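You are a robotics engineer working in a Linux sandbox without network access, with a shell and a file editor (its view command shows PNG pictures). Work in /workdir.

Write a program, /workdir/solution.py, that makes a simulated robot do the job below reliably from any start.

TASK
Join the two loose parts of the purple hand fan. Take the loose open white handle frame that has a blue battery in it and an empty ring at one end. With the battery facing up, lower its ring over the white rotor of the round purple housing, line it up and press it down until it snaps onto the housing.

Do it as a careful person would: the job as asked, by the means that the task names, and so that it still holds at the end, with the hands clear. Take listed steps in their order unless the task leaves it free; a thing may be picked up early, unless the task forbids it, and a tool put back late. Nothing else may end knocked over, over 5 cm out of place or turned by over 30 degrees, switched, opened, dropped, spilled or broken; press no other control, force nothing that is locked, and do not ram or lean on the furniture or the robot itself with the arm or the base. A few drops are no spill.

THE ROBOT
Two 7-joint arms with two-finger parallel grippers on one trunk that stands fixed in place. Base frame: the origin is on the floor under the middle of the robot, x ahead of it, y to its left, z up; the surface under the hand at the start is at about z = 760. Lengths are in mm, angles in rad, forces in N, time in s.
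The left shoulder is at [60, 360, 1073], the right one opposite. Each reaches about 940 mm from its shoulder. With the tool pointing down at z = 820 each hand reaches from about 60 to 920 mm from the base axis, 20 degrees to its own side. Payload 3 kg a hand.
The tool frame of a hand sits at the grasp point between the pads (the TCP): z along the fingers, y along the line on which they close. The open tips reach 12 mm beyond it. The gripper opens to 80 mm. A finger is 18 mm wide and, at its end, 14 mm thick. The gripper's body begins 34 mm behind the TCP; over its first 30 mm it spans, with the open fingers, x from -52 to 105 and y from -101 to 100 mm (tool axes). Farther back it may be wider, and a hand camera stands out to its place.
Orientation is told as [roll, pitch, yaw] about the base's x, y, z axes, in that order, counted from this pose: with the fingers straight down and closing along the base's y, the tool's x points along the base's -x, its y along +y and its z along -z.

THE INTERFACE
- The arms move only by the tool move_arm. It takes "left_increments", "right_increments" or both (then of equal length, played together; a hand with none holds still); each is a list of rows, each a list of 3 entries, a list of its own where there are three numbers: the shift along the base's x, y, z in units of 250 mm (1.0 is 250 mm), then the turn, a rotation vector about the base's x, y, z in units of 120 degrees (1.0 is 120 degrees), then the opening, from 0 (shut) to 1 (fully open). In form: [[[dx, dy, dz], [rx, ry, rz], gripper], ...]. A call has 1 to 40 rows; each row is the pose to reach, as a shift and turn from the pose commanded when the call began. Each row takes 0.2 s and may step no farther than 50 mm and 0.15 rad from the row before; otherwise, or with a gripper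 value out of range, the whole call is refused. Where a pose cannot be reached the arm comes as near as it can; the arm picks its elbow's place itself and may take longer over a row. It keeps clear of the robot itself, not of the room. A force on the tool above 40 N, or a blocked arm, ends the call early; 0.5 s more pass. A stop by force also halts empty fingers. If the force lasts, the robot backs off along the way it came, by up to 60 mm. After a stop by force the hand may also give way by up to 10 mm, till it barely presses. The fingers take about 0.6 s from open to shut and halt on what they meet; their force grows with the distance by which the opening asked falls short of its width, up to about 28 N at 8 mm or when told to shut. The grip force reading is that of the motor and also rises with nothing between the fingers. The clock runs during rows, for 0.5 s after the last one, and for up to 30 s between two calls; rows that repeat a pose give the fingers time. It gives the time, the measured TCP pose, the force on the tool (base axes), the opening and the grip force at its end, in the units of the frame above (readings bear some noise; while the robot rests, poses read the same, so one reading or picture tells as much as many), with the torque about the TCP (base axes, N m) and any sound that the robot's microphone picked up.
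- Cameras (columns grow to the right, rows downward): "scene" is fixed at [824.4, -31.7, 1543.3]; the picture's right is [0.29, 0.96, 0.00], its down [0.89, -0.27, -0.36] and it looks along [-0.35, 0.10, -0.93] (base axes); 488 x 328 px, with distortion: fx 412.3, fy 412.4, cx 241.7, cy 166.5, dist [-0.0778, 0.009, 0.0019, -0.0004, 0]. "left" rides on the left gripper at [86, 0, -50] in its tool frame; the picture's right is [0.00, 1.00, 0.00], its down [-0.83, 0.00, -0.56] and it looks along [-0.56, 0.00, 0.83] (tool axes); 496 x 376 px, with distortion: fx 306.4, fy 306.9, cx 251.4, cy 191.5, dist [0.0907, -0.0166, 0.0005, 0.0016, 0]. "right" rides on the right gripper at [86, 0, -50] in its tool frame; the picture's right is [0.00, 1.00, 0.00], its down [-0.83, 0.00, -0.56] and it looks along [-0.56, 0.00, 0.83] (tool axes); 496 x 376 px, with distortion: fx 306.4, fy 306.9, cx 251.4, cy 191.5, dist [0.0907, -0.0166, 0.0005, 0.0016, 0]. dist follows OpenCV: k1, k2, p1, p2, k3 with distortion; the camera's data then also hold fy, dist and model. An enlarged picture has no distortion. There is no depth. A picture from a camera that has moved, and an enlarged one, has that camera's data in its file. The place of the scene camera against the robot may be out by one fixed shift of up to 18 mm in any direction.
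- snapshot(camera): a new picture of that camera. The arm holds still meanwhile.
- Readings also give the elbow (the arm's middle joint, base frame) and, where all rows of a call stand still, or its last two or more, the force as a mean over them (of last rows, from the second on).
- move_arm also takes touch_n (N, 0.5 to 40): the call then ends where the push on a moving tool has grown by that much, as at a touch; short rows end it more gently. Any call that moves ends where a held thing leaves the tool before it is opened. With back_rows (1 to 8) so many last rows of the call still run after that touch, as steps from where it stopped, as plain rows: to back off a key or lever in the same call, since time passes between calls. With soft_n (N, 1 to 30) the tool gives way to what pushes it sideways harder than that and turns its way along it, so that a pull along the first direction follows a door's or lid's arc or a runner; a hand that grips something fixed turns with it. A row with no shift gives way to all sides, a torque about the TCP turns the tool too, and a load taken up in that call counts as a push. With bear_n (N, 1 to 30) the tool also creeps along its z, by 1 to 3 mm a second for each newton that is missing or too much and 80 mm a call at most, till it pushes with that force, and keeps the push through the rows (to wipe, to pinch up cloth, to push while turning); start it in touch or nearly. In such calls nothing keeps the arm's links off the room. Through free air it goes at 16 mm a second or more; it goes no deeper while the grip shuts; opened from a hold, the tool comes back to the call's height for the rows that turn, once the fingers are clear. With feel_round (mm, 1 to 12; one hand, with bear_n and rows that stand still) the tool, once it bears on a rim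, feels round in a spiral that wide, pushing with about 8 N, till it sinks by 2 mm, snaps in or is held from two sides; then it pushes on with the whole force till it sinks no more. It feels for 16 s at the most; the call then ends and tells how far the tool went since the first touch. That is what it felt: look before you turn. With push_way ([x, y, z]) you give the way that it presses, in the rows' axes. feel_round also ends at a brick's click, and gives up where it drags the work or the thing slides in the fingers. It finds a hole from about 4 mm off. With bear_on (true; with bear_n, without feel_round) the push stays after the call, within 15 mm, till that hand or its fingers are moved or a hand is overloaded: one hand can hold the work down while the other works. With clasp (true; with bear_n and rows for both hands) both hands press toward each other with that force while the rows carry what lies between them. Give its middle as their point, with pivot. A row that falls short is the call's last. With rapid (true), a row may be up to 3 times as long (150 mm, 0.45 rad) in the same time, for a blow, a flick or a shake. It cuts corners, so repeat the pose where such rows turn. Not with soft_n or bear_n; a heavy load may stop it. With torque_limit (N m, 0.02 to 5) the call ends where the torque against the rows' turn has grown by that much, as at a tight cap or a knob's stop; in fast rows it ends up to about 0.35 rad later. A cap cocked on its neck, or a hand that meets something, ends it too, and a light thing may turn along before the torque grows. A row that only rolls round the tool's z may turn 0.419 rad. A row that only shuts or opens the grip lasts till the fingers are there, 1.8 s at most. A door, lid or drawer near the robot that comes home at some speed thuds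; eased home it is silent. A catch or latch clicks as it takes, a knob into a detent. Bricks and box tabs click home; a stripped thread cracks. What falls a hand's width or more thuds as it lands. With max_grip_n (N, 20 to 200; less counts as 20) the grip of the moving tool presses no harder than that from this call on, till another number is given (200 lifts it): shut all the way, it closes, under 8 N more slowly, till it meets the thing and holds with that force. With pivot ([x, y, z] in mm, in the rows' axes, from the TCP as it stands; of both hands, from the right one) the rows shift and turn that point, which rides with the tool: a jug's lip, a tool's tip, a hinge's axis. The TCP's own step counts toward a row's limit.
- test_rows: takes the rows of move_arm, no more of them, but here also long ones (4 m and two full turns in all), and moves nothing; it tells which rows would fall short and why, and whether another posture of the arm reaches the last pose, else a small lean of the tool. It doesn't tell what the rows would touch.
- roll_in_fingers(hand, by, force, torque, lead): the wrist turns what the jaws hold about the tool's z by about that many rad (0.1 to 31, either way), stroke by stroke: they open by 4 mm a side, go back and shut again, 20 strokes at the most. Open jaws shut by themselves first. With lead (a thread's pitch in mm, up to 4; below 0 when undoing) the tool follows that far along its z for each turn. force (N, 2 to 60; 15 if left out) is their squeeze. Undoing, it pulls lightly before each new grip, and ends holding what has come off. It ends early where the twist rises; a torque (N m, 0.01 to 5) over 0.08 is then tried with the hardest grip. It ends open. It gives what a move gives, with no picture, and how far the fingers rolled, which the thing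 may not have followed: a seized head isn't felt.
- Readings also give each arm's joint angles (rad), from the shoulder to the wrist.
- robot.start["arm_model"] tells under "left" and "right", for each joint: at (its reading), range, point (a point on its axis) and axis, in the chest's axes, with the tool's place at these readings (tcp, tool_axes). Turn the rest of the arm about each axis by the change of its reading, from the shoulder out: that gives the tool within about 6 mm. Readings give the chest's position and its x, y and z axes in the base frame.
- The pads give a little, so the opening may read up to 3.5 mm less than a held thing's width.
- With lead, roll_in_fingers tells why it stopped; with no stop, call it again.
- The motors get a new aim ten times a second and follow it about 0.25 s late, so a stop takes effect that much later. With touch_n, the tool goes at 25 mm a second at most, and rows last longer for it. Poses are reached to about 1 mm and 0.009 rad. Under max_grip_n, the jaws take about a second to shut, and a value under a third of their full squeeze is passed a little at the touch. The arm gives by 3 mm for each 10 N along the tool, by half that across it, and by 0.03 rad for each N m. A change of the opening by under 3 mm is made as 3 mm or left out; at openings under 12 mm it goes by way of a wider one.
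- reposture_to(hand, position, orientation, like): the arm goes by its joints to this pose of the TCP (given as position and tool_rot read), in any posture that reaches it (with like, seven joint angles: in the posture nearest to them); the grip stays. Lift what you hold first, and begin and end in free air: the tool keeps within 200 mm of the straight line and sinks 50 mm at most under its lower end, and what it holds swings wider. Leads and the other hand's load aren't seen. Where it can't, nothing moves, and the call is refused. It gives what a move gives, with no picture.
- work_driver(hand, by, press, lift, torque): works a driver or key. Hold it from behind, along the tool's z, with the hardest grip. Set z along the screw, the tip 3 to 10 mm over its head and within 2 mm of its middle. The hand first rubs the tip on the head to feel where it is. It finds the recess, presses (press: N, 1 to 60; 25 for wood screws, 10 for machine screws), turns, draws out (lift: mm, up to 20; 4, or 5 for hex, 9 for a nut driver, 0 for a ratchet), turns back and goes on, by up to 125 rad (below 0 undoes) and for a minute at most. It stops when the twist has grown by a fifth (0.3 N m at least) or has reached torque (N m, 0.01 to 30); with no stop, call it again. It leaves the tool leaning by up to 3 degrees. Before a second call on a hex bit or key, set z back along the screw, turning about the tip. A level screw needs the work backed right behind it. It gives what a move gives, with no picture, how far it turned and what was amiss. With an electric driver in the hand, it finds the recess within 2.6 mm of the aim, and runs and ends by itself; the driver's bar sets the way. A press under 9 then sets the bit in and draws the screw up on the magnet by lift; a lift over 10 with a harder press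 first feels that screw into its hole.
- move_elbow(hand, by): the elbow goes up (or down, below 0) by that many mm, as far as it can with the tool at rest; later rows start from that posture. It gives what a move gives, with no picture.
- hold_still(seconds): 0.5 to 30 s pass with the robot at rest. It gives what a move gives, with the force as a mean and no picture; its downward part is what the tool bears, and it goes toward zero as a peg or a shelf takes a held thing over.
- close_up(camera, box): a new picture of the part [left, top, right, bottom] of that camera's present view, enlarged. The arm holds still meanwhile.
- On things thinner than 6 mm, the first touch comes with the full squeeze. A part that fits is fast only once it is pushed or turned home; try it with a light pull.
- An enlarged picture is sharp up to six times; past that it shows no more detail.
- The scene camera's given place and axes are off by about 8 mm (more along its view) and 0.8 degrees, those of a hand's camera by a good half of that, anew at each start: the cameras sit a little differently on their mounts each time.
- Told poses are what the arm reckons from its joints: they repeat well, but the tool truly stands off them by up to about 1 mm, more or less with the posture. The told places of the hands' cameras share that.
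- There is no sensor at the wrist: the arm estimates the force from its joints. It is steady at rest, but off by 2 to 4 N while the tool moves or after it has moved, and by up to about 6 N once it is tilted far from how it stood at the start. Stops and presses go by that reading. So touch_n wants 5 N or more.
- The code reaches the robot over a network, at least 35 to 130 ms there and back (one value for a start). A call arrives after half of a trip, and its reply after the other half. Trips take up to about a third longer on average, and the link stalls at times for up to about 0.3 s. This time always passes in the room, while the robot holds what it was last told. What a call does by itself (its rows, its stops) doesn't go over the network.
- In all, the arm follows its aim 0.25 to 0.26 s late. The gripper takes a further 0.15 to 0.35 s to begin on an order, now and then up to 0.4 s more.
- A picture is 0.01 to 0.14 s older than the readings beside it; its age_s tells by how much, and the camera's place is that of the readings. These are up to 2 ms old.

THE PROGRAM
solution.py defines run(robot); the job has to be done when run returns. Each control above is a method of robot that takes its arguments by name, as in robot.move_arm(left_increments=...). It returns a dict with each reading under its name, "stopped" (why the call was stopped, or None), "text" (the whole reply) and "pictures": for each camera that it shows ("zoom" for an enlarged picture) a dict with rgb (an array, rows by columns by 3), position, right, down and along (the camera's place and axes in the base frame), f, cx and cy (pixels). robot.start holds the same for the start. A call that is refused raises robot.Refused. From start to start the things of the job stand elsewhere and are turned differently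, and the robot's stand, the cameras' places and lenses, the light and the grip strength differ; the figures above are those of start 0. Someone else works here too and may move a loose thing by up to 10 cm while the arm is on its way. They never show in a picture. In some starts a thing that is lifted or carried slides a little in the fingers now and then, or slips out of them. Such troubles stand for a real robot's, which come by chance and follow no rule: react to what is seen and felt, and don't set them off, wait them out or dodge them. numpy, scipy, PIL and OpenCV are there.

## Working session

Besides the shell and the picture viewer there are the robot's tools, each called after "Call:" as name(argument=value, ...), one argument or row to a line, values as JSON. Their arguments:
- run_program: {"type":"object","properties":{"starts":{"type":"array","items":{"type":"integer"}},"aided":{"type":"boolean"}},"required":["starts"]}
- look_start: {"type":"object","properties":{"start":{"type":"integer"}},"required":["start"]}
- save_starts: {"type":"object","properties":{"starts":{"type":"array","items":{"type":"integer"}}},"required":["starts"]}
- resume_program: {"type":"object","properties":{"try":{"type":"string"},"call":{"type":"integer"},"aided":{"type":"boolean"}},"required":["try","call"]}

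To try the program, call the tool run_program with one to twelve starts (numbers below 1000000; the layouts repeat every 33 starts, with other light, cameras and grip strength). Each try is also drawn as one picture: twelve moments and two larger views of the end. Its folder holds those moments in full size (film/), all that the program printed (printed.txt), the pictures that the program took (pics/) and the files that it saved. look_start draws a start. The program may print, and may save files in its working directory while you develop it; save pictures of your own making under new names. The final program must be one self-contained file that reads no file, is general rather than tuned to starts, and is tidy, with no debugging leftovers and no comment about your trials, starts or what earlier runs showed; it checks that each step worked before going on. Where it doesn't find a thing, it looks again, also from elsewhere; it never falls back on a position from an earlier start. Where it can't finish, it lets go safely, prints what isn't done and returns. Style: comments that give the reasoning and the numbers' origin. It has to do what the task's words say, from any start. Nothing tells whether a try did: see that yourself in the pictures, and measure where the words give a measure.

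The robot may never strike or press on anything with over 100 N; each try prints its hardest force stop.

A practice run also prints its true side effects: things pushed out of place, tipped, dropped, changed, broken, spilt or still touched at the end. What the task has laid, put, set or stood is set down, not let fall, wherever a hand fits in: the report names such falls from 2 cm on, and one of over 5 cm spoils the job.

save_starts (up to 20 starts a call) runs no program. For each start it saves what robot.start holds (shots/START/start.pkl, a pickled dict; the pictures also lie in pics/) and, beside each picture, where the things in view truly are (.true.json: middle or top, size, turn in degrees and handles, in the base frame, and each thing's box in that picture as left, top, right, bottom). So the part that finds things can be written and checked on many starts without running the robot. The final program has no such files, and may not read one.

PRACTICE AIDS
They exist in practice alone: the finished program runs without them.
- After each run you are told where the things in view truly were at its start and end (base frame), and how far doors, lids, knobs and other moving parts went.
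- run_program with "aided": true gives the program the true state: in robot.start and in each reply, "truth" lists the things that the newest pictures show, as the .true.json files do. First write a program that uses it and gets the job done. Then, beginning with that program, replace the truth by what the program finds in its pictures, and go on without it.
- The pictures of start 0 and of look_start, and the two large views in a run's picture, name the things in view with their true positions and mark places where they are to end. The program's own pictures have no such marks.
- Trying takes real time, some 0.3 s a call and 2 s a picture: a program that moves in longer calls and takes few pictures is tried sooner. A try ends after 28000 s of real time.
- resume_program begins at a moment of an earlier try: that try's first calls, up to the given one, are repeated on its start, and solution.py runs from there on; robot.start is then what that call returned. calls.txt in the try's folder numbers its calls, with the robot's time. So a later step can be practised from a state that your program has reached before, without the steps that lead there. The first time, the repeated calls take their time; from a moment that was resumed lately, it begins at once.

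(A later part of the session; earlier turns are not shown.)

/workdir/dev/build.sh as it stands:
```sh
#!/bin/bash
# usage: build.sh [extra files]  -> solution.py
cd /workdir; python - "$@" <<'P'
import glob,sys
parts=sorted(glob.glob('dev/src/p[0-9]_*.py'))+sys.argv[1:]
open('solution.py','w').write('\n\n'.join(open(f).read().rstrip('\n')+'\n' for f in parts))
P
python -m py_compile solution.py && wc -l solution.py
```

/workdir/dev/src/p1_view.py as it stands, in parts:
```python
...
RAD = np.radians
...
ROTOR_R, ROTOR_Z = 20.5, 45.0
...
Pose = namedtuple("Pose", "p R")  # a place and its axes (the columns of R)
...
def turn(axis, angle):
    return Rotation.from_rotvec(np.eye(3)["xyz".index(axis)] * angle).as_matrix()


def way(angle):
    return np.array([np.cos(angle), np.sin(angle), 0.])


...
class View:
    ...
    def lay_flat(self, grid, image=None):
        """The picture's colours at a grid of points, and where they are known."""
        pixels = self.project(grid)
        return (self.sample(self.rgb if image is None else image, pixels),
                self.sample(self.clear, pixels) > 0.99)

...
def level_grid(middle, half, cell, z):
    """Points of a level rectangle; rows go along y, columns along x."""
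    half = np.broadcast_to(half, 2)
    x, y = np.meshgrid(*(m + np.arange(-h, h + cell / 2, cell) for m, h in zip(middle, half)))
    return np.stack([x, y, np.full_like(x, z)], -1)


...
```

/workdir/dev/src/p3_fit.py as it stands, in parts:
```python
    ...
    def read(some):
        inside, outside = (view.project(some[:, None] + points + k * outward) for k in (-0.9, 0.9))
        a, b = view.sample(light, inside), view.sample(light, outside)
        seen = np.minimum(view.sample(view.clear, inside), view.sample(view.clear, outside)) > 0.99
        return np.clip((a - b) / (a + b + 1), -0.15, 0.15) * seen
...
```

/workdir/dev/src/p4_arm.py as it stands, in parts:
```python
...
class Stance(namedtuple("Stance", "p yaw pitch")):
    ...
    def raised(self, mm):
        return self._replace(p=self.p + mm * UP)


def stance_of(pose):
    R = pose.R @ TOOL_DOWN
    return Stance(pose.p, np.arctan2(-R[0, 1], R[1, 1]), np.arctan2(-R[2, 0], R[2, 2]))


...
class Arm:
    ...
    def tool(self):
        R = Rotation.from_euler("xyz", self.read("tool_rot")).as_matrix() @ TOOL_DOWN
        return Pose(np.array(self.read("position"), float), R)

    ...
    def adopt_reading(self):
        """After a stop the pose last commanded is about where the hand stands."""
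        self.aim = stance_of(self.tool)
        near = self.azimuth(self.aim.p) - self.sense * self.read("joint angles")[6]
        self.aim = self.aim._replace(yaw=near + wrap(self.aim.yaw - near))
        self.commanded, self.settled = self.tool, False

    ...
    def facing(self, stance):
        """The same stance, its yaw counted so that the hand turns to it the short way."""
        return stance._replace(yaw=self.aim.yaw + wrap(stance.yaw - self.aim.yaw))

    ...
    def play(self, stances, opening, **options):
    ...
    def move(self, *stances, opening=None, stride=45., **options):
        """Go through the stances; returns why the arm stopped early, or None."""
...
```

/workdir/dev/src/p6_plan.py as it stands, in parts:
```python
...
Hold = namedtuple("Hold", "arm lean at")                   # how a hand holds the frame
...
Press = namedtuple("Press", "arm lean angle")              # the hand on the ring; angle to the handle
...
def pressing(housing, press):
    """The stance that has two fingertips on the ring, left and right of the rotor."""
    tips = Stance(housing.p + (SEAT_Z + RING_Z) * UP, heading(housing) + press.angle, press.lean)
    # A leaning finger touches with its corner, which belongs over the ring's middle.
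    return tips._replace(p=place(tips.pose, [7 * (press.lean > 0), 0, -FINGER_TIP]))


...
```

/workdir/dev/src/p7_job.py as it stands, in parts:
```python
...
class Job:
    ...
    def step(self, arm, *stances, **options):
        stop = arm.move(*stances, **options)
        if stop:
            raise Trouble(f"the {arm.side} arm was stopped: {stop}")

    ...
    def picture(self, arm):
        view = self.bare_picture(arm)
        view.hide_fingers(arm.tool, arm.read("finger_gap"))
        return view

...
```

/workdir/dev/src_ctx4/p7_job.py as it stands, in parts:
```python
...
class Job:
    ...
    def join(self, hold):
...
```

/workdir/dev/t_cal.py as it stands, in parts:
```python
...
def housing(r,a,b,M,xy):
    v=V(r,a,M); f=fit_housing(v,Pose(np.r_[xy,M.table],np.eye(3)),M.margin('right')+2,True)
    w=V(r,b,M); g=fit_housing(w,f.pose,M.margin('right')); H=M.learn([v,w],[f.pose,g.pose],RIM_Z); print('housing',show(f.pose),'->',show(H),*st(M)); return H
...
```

```bash
cd /workdir && cat dev/src/p6_plan.py
```

```text
# ---------------------------------------------------------------------------------- planning

NARROW, WIDE = 46.0, 74.0         # openings: round the handle or the rotor; round the housing
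GRIP_AT = 56.0                    # behind the frame's button, and the whole ring stays in view
GRIPS_AT = (GRIP_AT, 70, 84, 98, 112, 124)       # these will do just to lay it somewhere else
SEAT_Z = 14.0                     # height of the frame's floor with its ring in the housing
HOVER_Z = ROTOR_Z + 10
DETOUR = 12                       # cost of laying the frame down on the way
LEANS = RAD([0, 7, 14, 20, -7, -13, -17, -21])   # any more and the hand meets the battery or rotor
# The housing should stay within the task's 30 degrees and 50 mm, and joining moves it by up to
# 4 degrees and 3 mm more. A wide swing is only for when the handle has no room otherwise.
MOST_SWING, WIDE_SWING = RAD(26), RAD(50)
SWINGS = np.r_[np.linspace(-MOST_SWING, MOST_SWING, 7), -WIDE_SWING, WIDE_SWING]
SLIDES = (0, -13, -22, -30, -38, 10, 20)
FOOTPRINT = np.concatenate([circle(RING_OUT, RING_FOOT)[::3], block(np.linspace(25, TAIL, 12), [-17, 0, 17], [0])])

Hold = namedtuple("Hold", "arm lean at")                   # how a hand holds the frame
Shift = namedtuple("Shift", "arm grip path")               # the housing's way to a better place
Press = namedtuple("Press", "arm lean angle")              # the hand on the ring; angle to the handle
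Plan = namedtuple("Plan", "cost shift hold direct press")


def cheapest(options):
    """The possible ones of some (cost, ...), the cheapest first."""
    return sorted((option for option in options if np.isfinite(option[0])), key=lambda option: option[0])


def best_of(options):
    return next(iter(cheapest(options)), (np.inf, None))


def lean_cost(pitch):
    """Upright is best. Leaning back, the camera comes close to the ring and sees it less well."""
    return 9 * pitch if pitch > 0 else 100 * pitch ** 2 + 120 * max(-pitch - RAD(17), 0)


def hand_points(opening):
    """The undersides of fingers, body and camera, in the tool's axes."""
    def fingers(ys, z):
        ys = opening / 2 + np.array(ys)
        return block([-9, -3, 3, 9], np.r_[ys, -ys], [z])
    camera = block(np.linspace(70, 105, 5), np.linspace(-22, 22, 6), [-34])     # its face slants up from there
    return np.concatenate([fingers([2, 8, 14], FINGER_TIP), fingers([20], -10), fingers([28], -25),
                           block(np.linspace(-40, 40, 11), np.linspace(-101, 101, 26), [-34]),
                           camera + np.outer(105 - camera[:, 0], [0, 0, -np.tan(CAMERA_SLANT)])])


def holding(frame, hold):
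    """The stance that holds the frame's side walls, the fingertips 3.5 mm over its floor."""
    height = 3.5 + FINGER_TIP * np.cos(hold.lean) + 9 * abs(np.sin(hold.lean))
    return Stance(place(frame, [hold.at, 0, height]), heading(frame), hold.lean + pitch_of(frame))


def pressing(housing, press):
    """The stance that has two fingertips on the ring, left and right of the rotor."""
    tips = Stance(housing.p + (SEAT_Z + RING_Z) * UP, heading(housing) + press.angle, press.lean)
    # A leaning finger touches with its corner, which belongs over the ring's middle.
    return tips._replace(p=place(tips.pose, [7 * (press.lean > 0), 0, -FINGER_TIP]))


def lifted(pose, mm):
    return Pose(pose.p + mm * UP, pose.R)


def close_to(a, b, within):
    """Whether two standing poses differ by less than so many mm and so many degrees."""
    off = chain(inverse(a), b)
    return np.linalg.norm(off.p) < within and abs(heading(off)) < RAD(within)


def standing(pose, table):
    """The pose set upright on the table."""
    return Pose(np.r_[pose.p[:2], table], turn("z", heading(pose)))


def shifted(housing, angle, slide):
    """The housing swung round its cooling plate and slid toward it.

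    The plate trails on its leads. It hardly turns or moves while the housing swings by up to 50
    degrees about a point 28 mm toward it, and goes up to 38 mm away from it or 20 mm nearer.
    """
    return nudge(housing, np.r_[slide * way(PLATE_WAY), 0, 0, angle], 28 * way(PLATE_WAY))


def shift_cost(home, angle, slide):
    """The motor's plug goes three quarters as far as the middle of its lead, and must stay within 50 mm."""
    drag = np.linalg.norm(place(shifted(home, angle, slide), LEAD_MIDDLE) - place(home, LEAD_MIDDLE))
    return 6 + 5 * abs(angle) + 85 * (abs(angle) > MOST_SWING) + abs(slide) / 10 + 3 * max(drag - 38, 0)


class Planner:
    # Once let go, the handle slopes from the housing down to the table.
    HANDLE = block(np.linspace(36, TAIL, 20), np.linspace(-WALL_OUT, WALL_OUT, 7), [0])
    HANDLE[:, 2] = SEAT_Z * (TAIL - HANDLE[:, 0]) / (TAIL - RIM_OUT)

    def __init__(self, arms, table_map, housing, frame):
        self.arms, self.map, self.housing, self.frame = arms, table_map, housing, frame
        self.on_things = table_map.obstacles(0)
        self.in_things = table_map.obstacles(4)
        self.near_things = table_map.obstacles(14)
        self.in_things_or_housing = table_map.obstacles(4, housing=housing)
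        self.in_things_or_frame = table_map.obstacles(4, frame=frame)

    def hand_cost(self, arm, stance, opening, depth_in):
        blocked = depth_in(place(stance.pose, hand_points(opening))) > -2
        return np.inf if blocked else arm.strain(stance)

    def room_cost(self, housing):
        """How badly the handle would lie on a housing that stands like this."""
        # The tail has to come down on the table, and the housing has to stand on it.
        inside = self.map.inside[self.map.cells(place(housing, [[TAIL - 4, 0, 0], [95, 0, 0], [0, 0, 0]]))]
        level = place(lifted(housing, SEAT_Z), self.HANDLE * [1, 1, 0])
        if inside[1] < 8 or inside[2] < 24 or self.on_things(level) > 0:
            return np.inf
        # Over something low is a last resort: a plain white thing shows only by its low outline.
        sloping = place(housing, self.HANDLE)
        return (40 * (self.in_things(level) > 0) + 100 * (self.in_things(sloping) > 5)
                + 12 * (self.near_things(sloping) > 5) + 12 * (inside[0] < 8))

    def pick_cost(self, frame, hold):
        if np.linalg.norm((place(frame, [hold.at, 0, 0]) - hold.arm.shoulder)[:2]) > 805 + 230 * abs(hold.lean):
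            return np.inf                         # plainly too far, which saves working out the posture
        # A finger that pinches the lead against the handle drags the housing and rolls the plug over.
        u, v, _ = place(inverse(frame), place(self.housing, LEAD)).T
        pinches = ((abs(u - hold.at) < 13) & (abs(v) < NARROW / 2 + 9)).any()
        return self.hand_cost(hold.arm, holding(frame, hold), NARROW, self.in_things_or_housing) + 2 * DETOUR * pinches

    def press(self, housing):
        """The best (cost, Press)."""
        presses = [Press(arm, lean, angle) for arm in self.arms for lean in RAD([0, 8, 16])
                   for angle in RAD([0, 25, -25, 180, 155, -155])]
        return best_of((self.hand_cost(press.arm, pressing(housing, press), NARROW, self.in_things)
                        + lean_cost(press.lean) + 0.5 * abs(np.sin(press.angle)) + 0.3 * (abs(press.angle) > 1), press)
                       for press in presses)

    def shift(self, goal):
        """The best (cost, Shift) that takes the housing by its wall, clear of the notch."""
        change = chain(inverse(self.housing), goal)
        pivot = 28 * way(PLATE_WAY)
        step = np.r_[place(change, pivot) - pivot, 0, 0, heading(change)]
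        path = [nudge(self.housing, step * k, pivot) for k in np.linspace(0, 1, 7)]
        if any(self.in_things_or_frame(place(pose, circle(RIM_OUT, 3))) > 5 for pose in path[1:]):
            return np.inf, None
        options = []
        for arm in self.arms:
            for angle in RAD([0, 25, -25, 180, 155, -155]):
                for pitch in RAD([0, 10, -10, 18]):
                    stances = [Stance(pose.p + RIM_Z * UP, heading(self.housing) + step[5] * k + angle, pitch)
                               for pose, k in zip(path, np.linspace(0, 1, 7))]
                    # The wrist cannot pass its stop with the housing in the fingers.
                    if np.ptp([arm.unwound(s).yaw - s.yaw for s in stances]) < 1:
                        cost = max(self.hand_cost(arm, s, WIDE, self.in_things_or_frame) for s in stances[::3])
                        options.append((cost + lean_cost(pitch), Shift(arm, stances[0], stances)))
        return best_of(options)

    def seating_holds(self, housing):
        """(cost, Hold) for the ways to hold the frame over a housing that stands like this."""
        options = []
        for hold in [Hold(arm, lean, GRIP_AT) for arm in self.arms for lean in LEANS]:
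            seat, hover = (holding(lifted(housing, z), hold) for z in (SEAT_Z, HOVER_Z))
            cost = max(self.hand_cost(hold.arm, seat, NARROW, self.in_things), hold.arm.strain(hover))
            options.append((cost + lean_cost(hold.lean), hold))
        return cheapest(options)

    def picking_holds(self):
        """(cost, Hold) for the ways to pick the frame up where it lies."""
        holds = [Hold(arm, lean, at) for arm in self.arms for lean in LEANS[:4] for at in GRIPS_AT]
        return cheapest((self.pick_cost(self.frame, hold) + lean_cost(hold.lean) + abs(hold.at - BALANCE_AT) / 15, hold)
                        for hold in holds)

    def rescue_hold(self):
        """For a frame that may lie anyhow: at its balance point, the camera leaning clear of the ring."""
        holds = [Hold(arm, lean, at) for arm in self.arms for lean in LEANS for at in GRIPS_AT]
        return best_of((self.pick_cost(self.frame, hold) + 30 * abs(hold.lean - RAD(14))
                        + abs(hold.at - BALANCE_AT) / 10, hold) for hold in holds)[1]

    def best_hold(self, housing):
        """(cost, Hold, whether the frame can be taken straight from where it lies)."""
        options = []
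        for cost, hold in self.seating_holds(housing):
            fetch = self.pick_cost(self.frame, hold)
            options.append((cost + min(fetch, DETOUR), hold, fetch < DETOUR))
        return min(options, key=lambda option: option[0], default=(np.inf, None, False))

    def plan(self, home):
        """The cheapest way to join the parts; the housing stays within safe moves from home."""
        moved = not close_to(self.housing, home, 5)       # then only real need moves it again
        places = [(0, self.housing)]
        for angle in SWINGS:
            for slide in SLIDES:
                goal = shifted(home, angle, slide)
                stays = close_to(goal, self.housing, 2.5)     # no shift is more exact than that
                places.append((1 if stays else 24 * moved + shift_cost(home, angle, slide), goal))
        best = Plan(np.inf, None, None, False, None)
        for cost, goal in cheapest((cost + self.room_cost(goal), goal) for cost, goal in places):
            if cost >= best.cost:
                break
            hold_cost, hold, direct = self.best_hold(goal)
            if cost + hold_cost < best.cost:
                press_cost, press = self.press(goal)
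                grip_cost, shift = (0, None) if close_to(goal, self.housing, 2.5) else self.shift(goal)
                cost += hold_cost + press_cost + grip_cost
                if cost < best.cost:
                    best = Plan(cost, shift, hold, direct, press)
        return best if best.hold else None

    def fall_cost(self, frame):
        """How badly the frame would land if it slipped out of the fingers here."""
        frame = standing(frame, self.map.table)
        u, v, _ = place(inverse(frame), self.housing.p)
        # On the housing it stays upright only if its ring comes straight at the rotor.
        on_housing = -45 < u < TAIL + 20 and abs(v) < 48 and (abs(v) > 10 or u > 15)
        on_things = self.in_things(place(frame, FOOTPRINT * [1, 1, 0])) > 12
        off_table = self.map.inside[self.map.cells(place(frame, [[0, 0, 0], [BALANCE_AT, 0, 0]]))].min() < 15
        return 1 * on_housing + 1 * on_things + 3 * off_table

    def route(self, arm, goal, in_hand):
        """Level stances, 16 mm apart, on the safest way to carry the frame to the goal."""
        start = arm.aim._replace(p=np.r_[arm.aim.p[:2], goal.p[2]])
        corners = [goal._replace(p=goal.p + turn("z", goal.yaw) @ offset)
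                   for offset in block(*[[65, -65, 0, 130, -130]] * 2, [0])]
        behind = goal._replace(p=goal.p + 65 * way(goal.yaw))
        detours = [[]] + [[c] for c in corners] + [[c, behind] for c in corners]
        options = []
        for via in detours:
            route = [start] + path_through([start, *via, goal], 16)
            cost = sum(0.15 + self.fall_cost(chain(s.pose, in_hand)) for s in route)
            options.append((cost + sum(map(arm.strain, via)), route))
        return best_of(options)[1]

    def bare_spots(self, frame, keep_off):
        """(cost, pose) of places near the frame where it could lie, keep_off from the housing."""
        footprint = np.concatenate([block(np.linspace(-34, TAIL + 6, 24), np.linspace(-32, 32, 9), [0]),
                                    block([GRIP_AT - 12, GRIP_AT + 12], [-44, 44], [0])])
        # The frame balances well ahead of its last 25 mm, so these may hang over the table's edge.
        support = block([-RING_OUT, TAIL - 25, TAIL + 10], [-WALL_OUT, WALL_OUT], [0])
        empty = self.map.bare | (self.map.inside < 6)
        middle_now = place(frame, [65, 0, 0])
        middles = level_grid(middle_now, 400, 15, self.map.table).reshape(-1, 3)
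        options = []
        for angle in RAD(np.arange(-165, 181, 15)):
            R = turn("z", heading(frame) + angle)
            origins = middles - R @ [65, 0, 0]
            inside = self.map.inside[self.map.cells(origins[:, None] + support @ R.T)]
            origins, inside = (a[inside[:, :4].min(1) > 4] for a in (origins, inside))
            points = origins[:, None] + footprint @ R.T
            free = (empty[self.map.cells(points)].mean(1) > 0.99) & (self.near_things(points) < 0)
            free &= np.linalg.norm(points - self.housing.p, axis=2).min(1) > keep_off
            free &= np.linalg.norm(points - place(self.housing, LEAD[-1]), axis=2).min(1) > 12
            ways = np.linspace(middle_now, origins + R @ [65, 0, 0], 10)[..., :2]
            over_housing = np.linalg.norm(ways[3:] - self.housing.p[:2], axis=2).min(0) < 60
            costs = (np.linalg.norm(ways[-1] - ways[0], axis=1) / 60 + abs(angle) + 3 * over_housing
                     + 3 * (1 - ramp(inside.min(1), 0, 15)))
            options += [(cost, Pose(origin, R)) for cost, origin in zip(costs[free], origins[free])]
        return cheapest(options)

    def resting_place(self, frame, keep_off, *choices):
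        """The best bare spot that one hold out of each choice can reach, and the first of these holds."""
        best = (np.inf, None, None)
        least = sum(choice[0][0] for choice in choices) if all(choices) else np.inf
        for cost, pose in self.bare_spots(frame, keep_off):
            if cost + least >= best[0]:
                break
            picks = []
            for choice in choices:
                picks += cheapest((extra + self.pick_cost(pose, hold), hold) for extra, hold in choice)[:1]
            if len(picks) == len(choices) and cost + sum(extra for extra, _ in picks) < best[0]:
                best = (cost + sum(extra for extra, _ in picks), pose, picks[0][1])
        return best[1:]
```

```bash
cd /workdir && cat dev/x_state.py; echo ------; cat dev/x_push.py; echo ------; cat dev/x_touch.py; echo -----; cat dev/touch.sh; echo ----; cat dev/src/p4_arm.py
```

```text
def run(robot):
    s=robot.start
    print([l for l in s['text'].split('\n') if l.startswith(('right_pos','right_tool','right_ft','right_mom','right_fing','right_joint','stopped'))])
    r=robot.snapshot(camera='right')
    for t in r.get('truth') or []:
        if t['name'] in ('motor housing','handle frame','cooling plate','motor plug'): print(t['name'],t['centre'],t['yaw'],t['tilt'])
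------
import numpy as np
def state(robot,r,tag):
    p=robot.snapshot(camera='right')
    T={}
    for t in p.get('truth') or []:
        if t['name'] in ('motor housing','handle frame','cooling plate') and np.linalg.norm((np.array(t['centre'])-r['right_position'])[:2])<75: T[t['name'].split()[1][:5]]=(t['centre'],t['yaw'],t['tilt'])
    print(tag,r['right_position'],r['right_tool_rot'],'F',r['right_ft_force'],'M',r['right_moment'],r.get('heard') or '',(r['stopped'] or '')[:17],' '.join(f'{k}{[int(x) for x in v[0]]}/{v[1]:.0f}/{v[2]}' for k,v in T.items()))
def rows(zs,gap=46,dx=0,dy=0): return [[[dx*z/zs[-1]/250,dy*z/zs[-1]/250,z/250],[0,0,0],gap/80] for z in zs]
------
import json
VARIANTS=json.loads('''@V@''')
def _truth(robot,arm):
    T={}
    for t in robot.snapshot(camera=arm.side).get('truth') or []:
        if t['name'] in ('motor housing','handle frame','cooling plate') and np.linalg.norm((np.array(t['centre'])-arm.tool.p)[:2])<80: T[t['name'].split()[1][0]]=(np.array(t['centre']),t['yaw'],t['tilt'])
    return T
def run(robot):
    arm=Arm(robot,'@SIDE@'); rng=np.random.default_rng(@SEED@); out={}
    f=open('log.txt','w')
    T=_truth(robot,arm)
    for k in range(@N@):
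        for name,(l0,l1,du,gap,stride) in VARIANTS.items():
            c,yaw,tilt=T['h']
            F=T.get('f')
            H=Pose(np.r_[c[:2]+rng.uniform(-.4,.4,2),760.],turn('z',RAD((F[1] if F else yaw)-90)))
            if tilt>2: H=Pose(H.p-1.6*H.R[:,0],H.R)
            def at(phi,lean):
                P=nudge(lifted(H,SEAT_Z+.8),np.array([0,0,0,0,RAD(phi),0]),np.array([RIM_OUT,0,0]))
                tip=place(P,[du,0,RING_Z])+9*abs(np.sin(RAD(lean-phi)))*UP
                s=Stance(tip,heading(H),RAD(lean))
                return arm.facing(s._replace(p=place(s.pose,[0,0,-FINGER_TIP])))
            a,b=at(7,l0),at(0,l1)
            if l0==l1: a=b._replace(p=np.r_[b.p[:2],a.p[2]])
            arm.move(a.raised(5),opening=gap,stride=6)
            st=arm.move(a,b,b.raised(-2),stride=stride,touch_n=12); Fz=arm.read('ft_force')[2]; z=arm.tool.p[2]
            arm.move(arm.aim.raised(22),stride=4)
            U=_truth(robot,arm)
            d=(U['h'][0]-c)@H.R
            dp=np.linalg.norm((U['p'][0]-T['p'][0])[:2]) if 'p' in U and 'p' in T else -1
            print(name,'tilt',tilt,F and F[2],'->',U['h'][2],U.get('f') and U['f'][2],'d',np.round(d[:2],1),'yaw',U['h'][1]-yaw,'plate',round(dp,1),'z',z,'F',Fz,st or '',arm.heard_snap,file=f,flush=True)
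            out.setdefault(name,[]).append((round(float(d[0])),round(float(d[1])),int(tilt)))
            T=U
            if arm.heard_snap: break
        if arm.heard_snap: break
    for n,v in out.items(): print(n,' '.join(f'{a},{b}'+('t' if t>2 else '') for a,b,t in v))
-----
#!/bin/bash
# touch.sh N SEED 'json' [side]
cd /workdir; python - "$@" <<'P'
import sys
s=open('dev/x_touch.py').read().replace('@N@',sys.argv[1]).replace('@SEED@',sys.argv[2]).replace('@V@',sys.argv[3]).replace('@SIDE@',(sys.argv+['right'])[4])
open('/tmp/xt.py','w').write(s)
P
dev/build.sh /tmp/xt.py
----
# ---------------------------------------------------------------------------------- the arms

TOOL_DOWN = np.diag([-1., 1., -1.])
CAMERA_AT = np.array([86., 0., -50.])          # in the tool's axes
CAMERA_SLANT = np.arctan2(0.5613, 0.8277)      # a pitch of this much makes it look straight down
CAMERA_AXES = np.array([[0, 1, 0], [-0.8277, 0, -0.5613], [-0.5613, 0, 0.8277]]).T
FINGER_TIP = 12.0


class Stance(namedtuple("Stance", "p yaw pitch")):
    """A pose of the hand. Its camera looks along yaw; pitch leans the wrist that way."""

    @property
    def pose(self):
        return Pose(self.p, turn("z", self.yaw) @ turn("y", self.pitch) @ TOOL_DOWN)

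    def raised(self, mm):
        return self._replace(p=self.p + mm * UP)


def stance_of(pose):
    R = pose.R @ TOOL_DOWN
    return Stance(pose.p, np.arctan2(-R[0, 1], R[1, 1]), np.arctan2(-R[2, 0], R[2, 2]))


def looking_at(point, distance, yaw, pitch):
    """The stance that has the point in the middle of the hand camera's picture."""
    R = Stance(point, yaw, pitch).pose.R
    return Stance(point - R @ (CAMERA_AT + distance * CAMERA_AXES[:, 2]), yaw, pitch)


def corner(a, b, opposite):
    """The angle between two sides of a triangle."""
    return np.arccos(np.clip((a * a + b * b - opposite * opposite) / (2 * a * b), -1, 1))


def between(a, b, share):
    return Stance(*(x + (y - x) * share for x, y in zip(a, b)))


def path_through(stances, stride):
    """Steps short enough for one row each, without the first stance."""
    path = []
    for a, b in zip(stances, stances[1:]):
        steps = max(np.linalg.norm(b.p - a.p) / stride, np.hypot(b.yaw - a.yaw, b.pitch - a.pitch) / 0.13)
        n = int(np.ceil(steps - 1e-6))
        path += [between(a, b, k / n) for k in range(1, n + 1)]
    return path or [stances[-1]]


class Arm:
    # From the arm model: shoulder to elbow and elbow to wrist, the angles of the links' axes to
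    # these lines, and the wrist's offsets across and along the tool.
    UPPER, FORE, UPPER_ANGLE, FORE_ANGLE = 326.6, 392.8, 0.255, 0.212
    WRIST_ACROSS, WRIST_ALONG = 88.0, 207.0
    LONGEST = 713.0                            # a little short of the straight arm

    def __init__(self, robot, side):
        self.robot, self.side, self.reading = robot, side, robot.start
        model = robot.start["arm_model"][side]
        chest = Pose(np.array(robot.start["chest position"]), np.array(robot.start["chest axes"]).T)
        self.shoulder = place(chest, model["point"][0])
        self.roll_range = model["range"][6]
        # One arm is the other's mirror image: its joints 1, 3, 5 and 7 count the other way round.
        self.sense = np.sign(model["axis"][0][2])
        self.opening = min(self.read("finger_gap"), 80.)
        self.heard_snap = False
        self.adopt_reading()

    def read(self, name):
        return self.reading[f"{self.side}_{name}"]

    @property
    def tool(self):
        R = Rotation.from_euler("xyz", self.read("tool_rot")).as_matrix() @ TOOL_DOWN
        return Pose(np.array(self.read("position"), float), R)

    def azimuth(self, point):
        return np.arctan2(*(point - self.shoulder)[1::-1])

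    def adopt_reading(self):
        """After a stop the pose last commanded is about where the hand stands."""
        self.aim = stance_of(self.tool)
        near = self.azimuth(self.aim.p) - self.sense * self.read("joint angles")[6]
        self.aim = self.aim._replace(yaw=near + wrap(self.aim.yaw - near))
        self.commanded, self.settled = self.tool, False

    def posture(self, stance):
        """With the elbow on top: the distance from shoulder to wrist, and the seven joints."""
        R = stance.pose.R
        flange = stance.p - self.WRIST_ALONG * R[:, 2]
        across = way(self.azimuth(flange))
        for _ in range(5):
            reach = flange - self.WRIST_ACROSS * across - self.shoulder
            stretch = np.linalg.norm(reach)
            rise = np.arcsin(reach[2] / stretch)
            slope = rise - corner(self.FORE, stretch, self.UPPER) - self.FORE_ANGLE
            forearm = np.cos(slope) * unit(reach * [1, 1, 0]) + np.sin(slope) * UP
            across = unit(forearm - forearm @ R[:, 2] * R[:, 2])
        upper = np.pi / 2 - rise - corner(self.UPPER, stretch, self.FORE) - self.UPPER_ANGLE
        elbow_axis, wrist_axis = np.cross(UP, forearm), np.cross(forearm, R[:, 2])
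        twist = np.arctan2(np.cross(elbow_axis, wrist_axis) @ forearm, elbow_axis @ wrist_axis)
        middle = np.mean(self.roll_range)
        roll = middle + wrap(self.sense * np.arctan2(across @ R[:, 1], -across @ R[:, 0]) - middle)
        return stretch, [self.sense * np.arctan2(reach[1], reach[0]), upper, 0., np.pi / 2 - slope - upper,
                         self.sense * twist, np.arccos(forearm @ R[:, 2]), roll]

    def strain(self, stance):
        """0 for an easy pose, more for an awkward one, infinite out of reach."""
        stretch, joints = self.posture(stance)
        # Each hand keeps to its side of the parked other one; a straight wrist turns wildly.
        if (stretch > self.LONGEST or stance.p[1] * np.sign(self.shoulder[1]) < -210
                or joints[5] < 0.3 or abs(joints[4]) > 1.4):
            return np.inf
        # Near the last joint's stop the elbow has to swing aside.
        at_stop = max(self.roll_range[0] + 0.1 - joints[6], joints[6] - self.roll_range[1] + 0.1, 0)
        return max(stretch - 695, 0) / 6 + 8 * at_stop + 10 * max(0.1 - joints[1], 0)

    def reaches(self, stance):
        """Less strict than strain(), so that a planned pose still passes after a small correction."""
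        stretch, joints = self.posture(stance)
        return stretch < self.LONGEST + 4 and joints[5] > 0.1

    def unwound(self, stance, sequel=None):
        """The same stance, its yaw counted so that the wrist's stop is not in the way to it or its sequel."""
        sequel = sequel or stance
        near = self.azimuth(sequel.p) - self.sense * self.posture(sequel)[1][6]
        return stance._replace(yaw=near + wrap(stance.yaw - near))

    def facing(self, stance):
        """The same stance, its yaw counted so that the hand turns to it the short way."""
        return stance._replace(yaw=self.aim.yaw + wrap(stance.yaw - self.aim.yaw))

    def within_reach(self, stance):
        excess = self.posture(stance)[0] - self.LONGEST
        return stance._replace(p=stance.p - max(excess, 0) * way(self.azimuth(stance.p)))

    def route(self, goal, height):
        """Up to the height, across, and down to the goal."""
        start, end = (s.raised(max(height - s.p[2], 0)) for s in (self.aim, goal))
        via = [end]
        if abs(end.yaw - start.yaw) > 1:
            # A wide turn is made with the hand upright, which keeps the wrist bent.
            via = [between(start, end, k)._replace(pitch=0.) for k in (0.25, 0.75)] + via
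        return [start, *[self.within_reach(s) for s in path_through([start] + via, 40)], goal]

    def travel(self, goal, height, **options):
        stop = self.move(*self.route(goal, height), **options)
        if stop:
            raise Trouble(f"the {self.side} arm stopped on its way: {stop}")
        if self.is_twisted() and self.strain(goal) < 0.5:
            self.reading = self.robot.move_elbow(hand=self.side, by=150)

    def is_twisted(self):
        """Whether the elbow has swung aside, where the posture above no longer holds."""
        return abs(self.read("joint angles")[2]) > 0.7

    def reposture(self, stance):
        self.reading = self.robot.reposture_to(
            hand=self.side, position=list(stance.p), orientation=[0., stance.pitch, wrap(stance.yaw)],
            like=[float(angle) for angle in self.posture(stance)[1]])
        self.adopt_reading()

    def play(self, stances, opening, **options):
        rows = [[list((s.p - self.commanded.p) / 250),
                 list(Rotation.from_matrix(s.pose.R @ self.commanded.R.T).as_rotvec() / RAD(120)),
                 opening / 80] for s in stances]
        # A stop may leave the hand rolled aside, which can take more than one row to undo.
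        first = np.array(rows[0][1])
        extra = int(np.linalg.norm(first) * RAD(120) / 0.145)
        rows = [[[0, 0, 0], list(first * (k + 1) / (extra + 1)), opening / 80] for k in range(extra)] + rows
        self.reading = self.robot.move_arm(**{self.side + "_increments": rows}, **options)
        self.opening, self.aim, self.commanded = opening, stances[-1], stances[-1].pose
        fell_short = "out of reach" in self.reading["text"]
        if self.reading["stopped"] or fell_short:
            self.adopt_reading()
        elif not self.settled and np.linalg.norm(self.read("ft_force")) < 3.5:
            # The reading at a stop is some mm off; the end of the next free move tells it exactly.
            if np.linalg.norm(self.tool.p - self.commanded.p) > 1:
                self.commanded = self.tool
            self.settled = True
        self.heard_snap |= "snap" in str(self.reading.get("heard"))
        return self.reading["stopped"] or ("out of reach" if fell_short else None)

    def move(self, *stances, opening=None, stride=45., **options):
        """Go through the stances; returns why the arm stopped early, or None."""
        path = path_through((self.aim, *stances), stride)
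        path.append(path[-1])                     # the arm follows late, so the last row is repeated
        for k in range(0, len(path), 20):         # 20 rows stay within half a turn
            stop = self.play(path[k:k + 20], self.opening if opening is None else opening, **options)
            if stop:
                return stop
        return None
```

```bash
cd /workdir && cat > dev/x_press2.py <<'E'
def _truth(robot,arm):
    T={}
    for t in robot.snapshot(camera=arm.side).get('truth') or []:
        if t['name'] in ('motor housing','handle frame','cooling plate') and np.linalg.norm((np.array(t['centre'])-arm.tool.p)[:2])<90: T[t['name'].split()[1][0]]=(np.array(t['centre']),t['yaw'],t['tilt'])
    return T
def run(robot):
    arm=Arm(robot,'right')
    for k in range(3):
        T=_truth(robot,arm); print(T, arm.tool.p, np.degrees(arm.aim[1:]))
        c,yaw,tilt=T['f']
        ring=c-51.5*way(RAD(yaw-90))*np.cos(RAD(tilt))
        print('ring-housing',(ring-T['h'][0])[:2]@turn('z',RAD(yaw-90))[:2,:2])
        if arm.heard_snap: break
        H=Pose(np.r_[ring[:2],760.],turn('z',RAD(yaw-90)))
        s=arm.facing(pressing(H,Press(arm,0,0)))
        arm.move(s.raised(25),opening=46.)
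        arm.move(s.raised(9),stride=8,touch_n=10)
        st=arm.move(s.raised(-25),stride=1.5,touch_n=24)
        print('press',st,arm.tool.p-s.p,arm.read('ft_force'),arm.heard_snap)
        arm.move(s.raised(30),stride=8)
E
dev/build.sh dev/x_press2.py; sed -n 1,200p runs/079_start255/calls.txt | head -3
```

```text
1754 solution.py
1 3.2 s move_arm
2 7.3 s move_arm
3 7.4 s snapshot
```

Call:
resume_program(
  try="079_start255",
  call=98,
  aided=true,
)

```text
start 255: the program ran to its end; ended at 213 s after 15 calls; force stops 0; side effects: none; picture: runs/087_start255/film.png
truly, at the start (base frame, mm): motor housing middle [805.0, -283.0, 773.0], turned -124.0 degrees; small screw middle [541.0, -480.0, 761.0], turned -159.0 degrees; driver lever middle [484.0, -550.0, 802.0], turned to -0.0 degrees (shut 0.0, open 7.0); small screw middle [539.0, -494.0, 761.0], turned 36.0 degrees; small screw middle [553.0, -498.0, 761.0], turned 115.0 degrees; small screw middle [562.0, -498.0, 761.0], turned 150.0 degrees; small screw middle [550.0, -507.0, 761.0], turned -162.0 degrees; small screw middle [559.0, -507.0, 761.0], turned 126.0 degrees; electric screwdriver middle [475.0, -546.0, 778.0], turned -116.0 degrees; square hanging loop middle [664.0, -262.0, 761.0], turned 159.0 degrees; screw tray middle [705.0, -443.0, 773.0], turned -129.0 degrees; driver bit middle [574.0, -595.0, 778.0], turned to 0.0 degrees (shut 0.0, open 360.0); motor plug middle [745.0, -271.0, 763.0], turned -136.0 degrees; screw tray middle [780.0, -396.0, 773.0], turned -131.0 degrees; motor lead middle [767.0, -266.0, 775.0]; fan rotor middle [805.0, -283.0, 793.0], turned to 0.0 degrees (shut 0.0, open 360.0)
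truly, at the end (base frame, mm): motor housing middle [809.0, -284.0, 776.0], turned -127.0 degrees; fan rotor middle [807.0, -282.0, 796.0], turned to 1.4 degrees (shut 0.0, open 360.0); cooling plate middle [818.0, -244.0, 762.0], turned 175.0 degrees; handle frame middle [766.0, -254.0, 781.0], turned -124.0 degrees; small screw middle [766.0, -342.0, 780.0], turned -110.0 degrees; small screw middle [770.0, -345.0, 780.0], turned -134.0 degrees; handle screw middle [762.0, -338.0, 779.0], turned -135.0 degrees; small screw middle [774.0, -348.0, 780.0], turned -77.0 degrees; small screw middle [777.0, -351.0, 780.0], turned -70.0 degrees; small screw middle [781.0, -355.0, 780.0], turned -60.0 degrees; small screw middle [759.0, -342.0, 780.0], turned -54.0 degrees; small screw middle [763.0, -346.0, 780.0], turned -97.0 degrees; small screw middle [785.0, -358.0, 780.0], turned -110.0 degrees; small screw middle [766.0, -349.0, 780.0], turned -82.0 degrees; small screw middle [770.0, -352.0, 780.0], turned -133.0 degrees; small screw middle [789.0, -361.0, 780.0], turned -116.0 degrees
truly, parts that move: driver lever turns from 0 (shut) to 7 (open) degrees: -0 at the start, -0 to -0 on the way, -0 at the end; driver bit turns from 0 (shut) to 360 (open) degrees: 0 at the start, 0 to 0 on the way, 0 at the end; fan rotor turns from 0 (shut) to 360 (open) degrees: 0 at the start, -0.3 to 1.6 on the way, 1.4 at the end; fan button slides from 0 (shut) to 1 (open) mm: -0 at the start, -0 to -0 on the way, -0 at the end
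{'h': (array([ 809., -285.,  773.]), -127.0, 0), 'p': (array([ 818., -245.,  768.]), -175.0, 43), 'f': (array([ 766., -258.,  782.]), -122.0, 8)} [ 804.5 -282.1  870. ] [1.45072570e+02 1.14592075e-01]
ring-housing [-0.22491727 -0.11077023]
press stopped in row 16 (right hand): the force on the tool changed by as much as was asked; the commanded pose now lies on the row's line, as far along as the tool got [ 1.45056006 -0.77475049  2.5       ] [1.0, -0.9, 0.6] False
{'h': (array([ 810., -285.,  773.]), -127.0, 0), 'p': (array([ 819., -245.,  768.]), -171.0, 40), 'f': (array([ 768., -256.,  781.]), -124.0, 8)} [ 807.9 -284.7  831. ] [148.   0.]
ring-housing [ 0.03736671 -0.55598766]
press stopped in row 16 (right hand): the force on the tool changed by as much as was asked; the commanded pose now lies on the row's line, as far along as the tool got [ 1.62007405 -0.38182986  2.3       ] [-0.6, 0.5, 4.8] False
{'h': (array([ 810., -285.,  773.]), -127.0, 0), 'p': (array([ 820., -245.,  768.]), -170.0, 38), 'f': (array([ 769., -256.,  781.]), -125.0, 8)} [ 808.6 -284.1  831.3] [146.   0.]
ring-housing [-0.77985507 -0.23877539]
press stopped in row 16 (right hand): the force on the tool changed by as much as was asked; the commanded pose now lies on the row's line, as far along as the tool got [ 0.72422419 -0.04828686 -0.3       ] [0.5, -1.8, 1.0] True
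```

```bash
cd /workdir && cat > dev/x_press2.py <<'E'
def _truth(robot,arm):
    T={}
    for t in robot.snapshot(camera=arm.side).get('truth') or []:
        if t['name'] in ('motor housing','handle frame','cooling plate') and np.linalg.norm((np.array(t['centre'])-arm.tool.p)[:2])<90: T[t['name'].split()[1][0]]=(np.array(t['centre']),t['yaw'],t['tilt'])
    return T
def _st(T): return ' '.join(f'{k}{v[0].astype(int).tolist()}/{v[1]:.0f}/{v[2]}' for k,v in T.items())
def run(robot):
    arm=Arm(robot,'right')
    T=_truth(robot,arm); print(_st(T))
    c,yaw,tilt=T['f']
    ring=c-51.5*way(RAD(yaw-90))*np.cos(RAD(tilt))
    H=Pose(np.r_[ring[:2],760.],turn('z',RAD(yaw-90)))
    s=arm.facing(pressing(H,Press(arm,0,0)))
    arm.move(s.raised(25),opening=46.)
    arm.move(s.raised(9),stride=8,touch_n=10)
    st=arm.move(s.raised(-25),stride=1.5,touch_n=8)
    print('touch',arm.tool.p-s.p,arm.read('ft_force'),arm.heard_snap,_st(_truth(robot,arm)))
    a=arm.aim
    for deg in (0,0,2,4,6,3,0,-2,-4,-6,-3,0):
        t=arm.reading['time']
        st=arm.play([arm.aim._replace(yaw=a.yaw+RAD(deg))]*3,46.,bear_n=22)
        print(deg,st,round(arm.reading['time']-t,1),(arm.tool.p-s.p).round(1),np.degrees(stance_of(arm.tool)[1:]).round(1),arm.read('ft_force'),arm.read('moment'),arm.heard_snap,_st(_truth(robot,arm)))
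        if arm.heard_snap: break
    print(arm.reading['text'][:600])
    arm.adopt_reading()
    arm.move(s.raised(30),stride=8)
    print(_st(_truth(robot,arm)))
E
dev/build.sh dev/x_press2.py
```

```text
1761 solution.py
```

Call:
resume_program(
  try="079_start255",
  call=98,
  aided=true,
)

```text
start 255: the program ran to its end; ended at 210 s after 31 calls; force stops 0; side effects: none; picture: runs/088_start255/film.png
truly, at the start (base frame, mm): motor housing middle [805.0, -283.0, 773.0], turned -124.0 degrees; small screw middle [541.0, -480.0, 761.0], turned -159.0 degrees; driver lever middle [484.0, -550.0, 802.0], turned to -0.0 degrees (shut 0.0, open 7.0); small screw middle [539.0, -494.0, 761.0], turned 36.0 degrees; small screw middle [553.0, -498.0, 761.0], turned 115.0 degrees; small screw middle [562.0, -498.0, 761.0], turned 150.0 degrees; small screw middle [550.0, -507.0, 761.0], turned -162.0 degrees; small screw middle [559.0, -507.0, 761.0], turned 126.0 degrees; electric screwdriver middle [475.0, -546.0, 778.0], turned -116.0 degrees; square hanging loop middle [664.0, -262.0, 761.0], turned 159.0 degrees; screw tray middle [705.0, -443.0, 773.0], turned -129.0 degrees; driver bit middle [574.0, -595.0, 778.0], turned to 0.0 degrees (shut 0.0, open 360.0); motor plug middle [745.0, -271.0, 763.0], turned -136.0 degrees; screw tray middle [780.0, -396.0, 773.0], turned -131.0 degrees; motor lead middle [767.0, -266.0, 775.0]; fan rotor middle [805.0, -283.0, 793.0], turned to 0.0 degrees (shut 0.0, open 360.0)
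truly, at the end (base frame, mm): motor housing middle [810.0, -285.0, 773.0], turned -127.0 degrees; fan rotor middle [810.0, -285.0, 793.0], turned to 2.9 degrees (shut 0.0, open 360.0); cooling plate middle [816.0, -243.0, 762.0], turned 177.0 degrees; handle frame middle [767.0, -256.0, 781.0], turned -123.0 degrees; small screw middle [766.0, -342.0, 780.0], turned -110.0 degrees; handle screw middle [762.0, -338.0, 779.0], turned -135.0 degrees; small screw middle [770.0, -345.0, 780.0], turned -134.0 degrees; small screw middle [774.0, -348.0, 780.0], turned -77.0 degrees; small screw middle [777.0, -351.0, 780.0], turned -70.0 degrees; small screw middle [759.0, -342.0, 780.0], turned -54.0 degrees; small screw middle [781.0, -355.0, 780.0], turned -60.0 degrees; small screw middle [763.0, -346.0, 780.0], turned -97.0 degrees; small screw middle [766.0, -349.0, 780.0], turned -82.0 degrees; small screw middle [770.0, -352.0, 780.0], turned -133.0 degrees; small screw middle [785.0, -358.0, 780.0], turned -110.0 degrees; small screw middle [789.0, -361.0, 780.0], turned -116.0 degrees
truly, parts that move: driver lever turns from 0 (shut) to 7 (open) degrees: -0 at the start, -0 to -0 on the way, -0 at the end; driver bit turns from 0 (shut) to 360 (open) degrees: 0 at the start, 0 to 0 on the way, 0 at the end; fan rotor turns from 0 (shut) to 360 (open) degrees: 0 at the start, -0.3 to 2.9 on the way, 2.9 at the end; fan button slides from 0 (shut) to 1 (open) mm: -0 at the start, -0 to -0 on the way, -0 at the end; fan rotor turns from 0 (shut) to 360 (open) degrees: 1.4 at the start, 1.4 to 1.4 on the way, 1.4 at the end; fan rotor turns from 0 (shut) to 360 (open) degrees: -0 at the start, -0 to -0 on the way, -0 at the end
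85, 773]/-126/0 p[820, -245, 768]/-172/37 f[767, -257, 782]/-122/4
0 None 1.2 [1.5 1.  1.7] [148.    0.6] [-5.7, -0.1, 21.9] [0.08, -0.22, 0.05] False h[811, -284, 773]/-126/0 p[820, -244, 768]/-171/37 f[768, -257, 782]/-122/4
2 None 1.2 [2.5 0.5 1.9] [149.8   0.8] [-4.3, -1.1, 21.6] [0.16, -0.17, -0.07] False h[812, -285, 773]/-124/0 p[821, -245, 767]/-171/36 f[768, -259, 782]/-120/4
4 None 1.3 [3.3 0.2 1.9] [151.9   0.9] [-2.2, -1.7, 21.3] [0.32, -0.34, -0.1] False h[812, -285, 773]/-123/0 p[821, -245, 767]/-170/34 f[768, -260, 781]/-119/5
6 None 1.2 [3.8 0.  1.9] [153.7   0.7] [0.1, -1.5, 22.3] [0.31, -0.21, -0.12] False h[812, -285, 773]/-122/0 p[821, -245, 767]/-171/34 f[768, -260, 781]/-118/5
3 None 1.2 [3.5 1.  1.8] [151.1   0.7] [-3.8, -1.5, 20.7] [0.27, -0.47, -0.05] False h[813, -285, 773]/-123/0 p[821, -244, 767]/-170/32 f[769, -259, 782]/-119/4
0 None 1.2 [3.4 1.8 1.7] [148.1   0.6] [-3.4, -0.1, 20.8] [0.37, -0.32, -0.04] False h[813, -284, 773]/-124/0 p[821, -244, 762]/-178/0 f[770, -258, 782]/-121/4
-2 None 1.2 [3.5 2.3 1.7] [146.3   0.8] [0.8, 1.3, 19.5] [0.28, -0.04, 0.06] False h[813, -284, 773]/-125/0 p[821, -244, 762]/-178/0 f[770, -256, 781]/-122/4
-4 None 1.2 [3.8 2.4 1.4] [144.3   0.5] [-0.2, 0.0, 20.9] [0.44, -0.09, 0.03] False h[813, -284, 773]/-127/0 p[821, -244, 762]/-178/0 f[771, -255, 782]/-124/4
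-6 None 1.2 [3.8 2.6 1.3] [142.2   0.6] [-0.5, 0.7, 21.9] [0.39, -0.19, 0.03] False h[813, -284, 773]/-128/0 p[821, -244, 762]/-178/0 f[772, -254, 782]/-125/4
-3 None 1.2 [3.8 1.7 1.5] [145.    0.7] [-2.4, -0.2, 21.4] [0.27, -0.42, -0.2] False h[814, -284, 773]/-126/0 p[821, -244, 762]/-178/0 f[771, -256, 782]/-123/4
0 None 1.3 [4.4 1.4 1.4] [147.7   1. ] [-0.3, -1.2, 21.9] [0.23, -0.08, -0.03] False h[814, -284, 773]/-125/0 p[821, -244, 762]/-178/0 f[771, -257, 782]/-122/4
time: 208.7
left_position: [576.7, 548.5, 1030.8]
left_tool_rot: [-0.004, 0.0, 0.345]
left_ft_force: [-0.2, -1.1, 0.0]
left_mean force: [-0.12, -1.09, -0.04]
left_moment: [0.25, -0.04, -0.03]
left_finger_gap: 80.1
left_grasp_force: 0.0
left_joint angles: [-0.23, 0.051, -0.122, 2.115, 0.01, 0.977, -0.012]
left_elbow: [152.9, 392.1, 1385.0]
right_position: [813.6, -283.6, 804.0]
right_tool_rot: [-0.014, 0.017, 2.578]
right_ft_force: [-0.3, -1.2, 21.9]
right_mean force: [-0.43, -1.39, 22.41]
right_moment: [0.23, -0.08, -0.03]
right_finger_gap: 46.0
right_grasp_force: 0.1
right_joint angles: [-0.2
h[810, -285, 773]/-127/0 p[816, -243, 762]/177/0 f[767, -256, 781]/-123/8
```

```bash
cd /workdir && cat > dev/x_along.py <<'E'
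def _truth(robot,arm):
    T={}
    for t in robot.snapshot(camera=arm.side).get('truth') or []:
        if t['name'] in ('motor housing','handle frame','cooling plate') and np.linalg.norm((np.array(t['centre'])-arm.tool.p)[:2])<150: T[t['name'].split()[1][0]]=(np.array(t['centre']),t['yaw'],t['tilt'])
    return T
def _st(T): return ' '.join(f'{k}{v[0].astype(int).tolist()}/{v[1]:.0f}/{v[2]}' for k,v in T.items())
def run(robot):
    job=Job(robot); arm=min(job.arms,key=lambda a:a.tool.p[2]); arm.opening=0.
    T=_truth(robot,arm); print(_st(T),arm.tool.p,np.degrees(arm.aim[1:]),arm.read('finger_gap'))
    job.housing=Pose(np.r_[T['h'][0][:2],760.],turn('z',RAD(T['h'][1]-90)))
    job.hold=Hold(arm,0,70); down=arm.aim
    for k in range(4):
        before = job.picture(arm)
        job.step(arm, arm.aim.raised(8), stride=2)
        after = job.picture(arm)
        rotor = level_grid(job.housing.p, 14, 0.5, job.table + ROTOR_Z - 5)
        lift = after.camera.p - before.camera.p
        (was, stayed, rose), known = zip(before.lay_flat(rotor), after.lay_flat(rotor), after.lay_flat(rotor + lift))
        known = np.all(known, 0)
        print(k,lift.round(1),'rose',np.abs(rose - was)[known].mean(),'stayed',np.abs(stayed - was)[known].mean(),known.mean(),arm.read('ft_force'),_st(_truth(robot,arm)))
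    job.step(arm,down,stride=2)
    print(_st(_truth(robot,arm)))
E
dev/build.sh dev/x_along.py
```

```text
1756 solution.py
```

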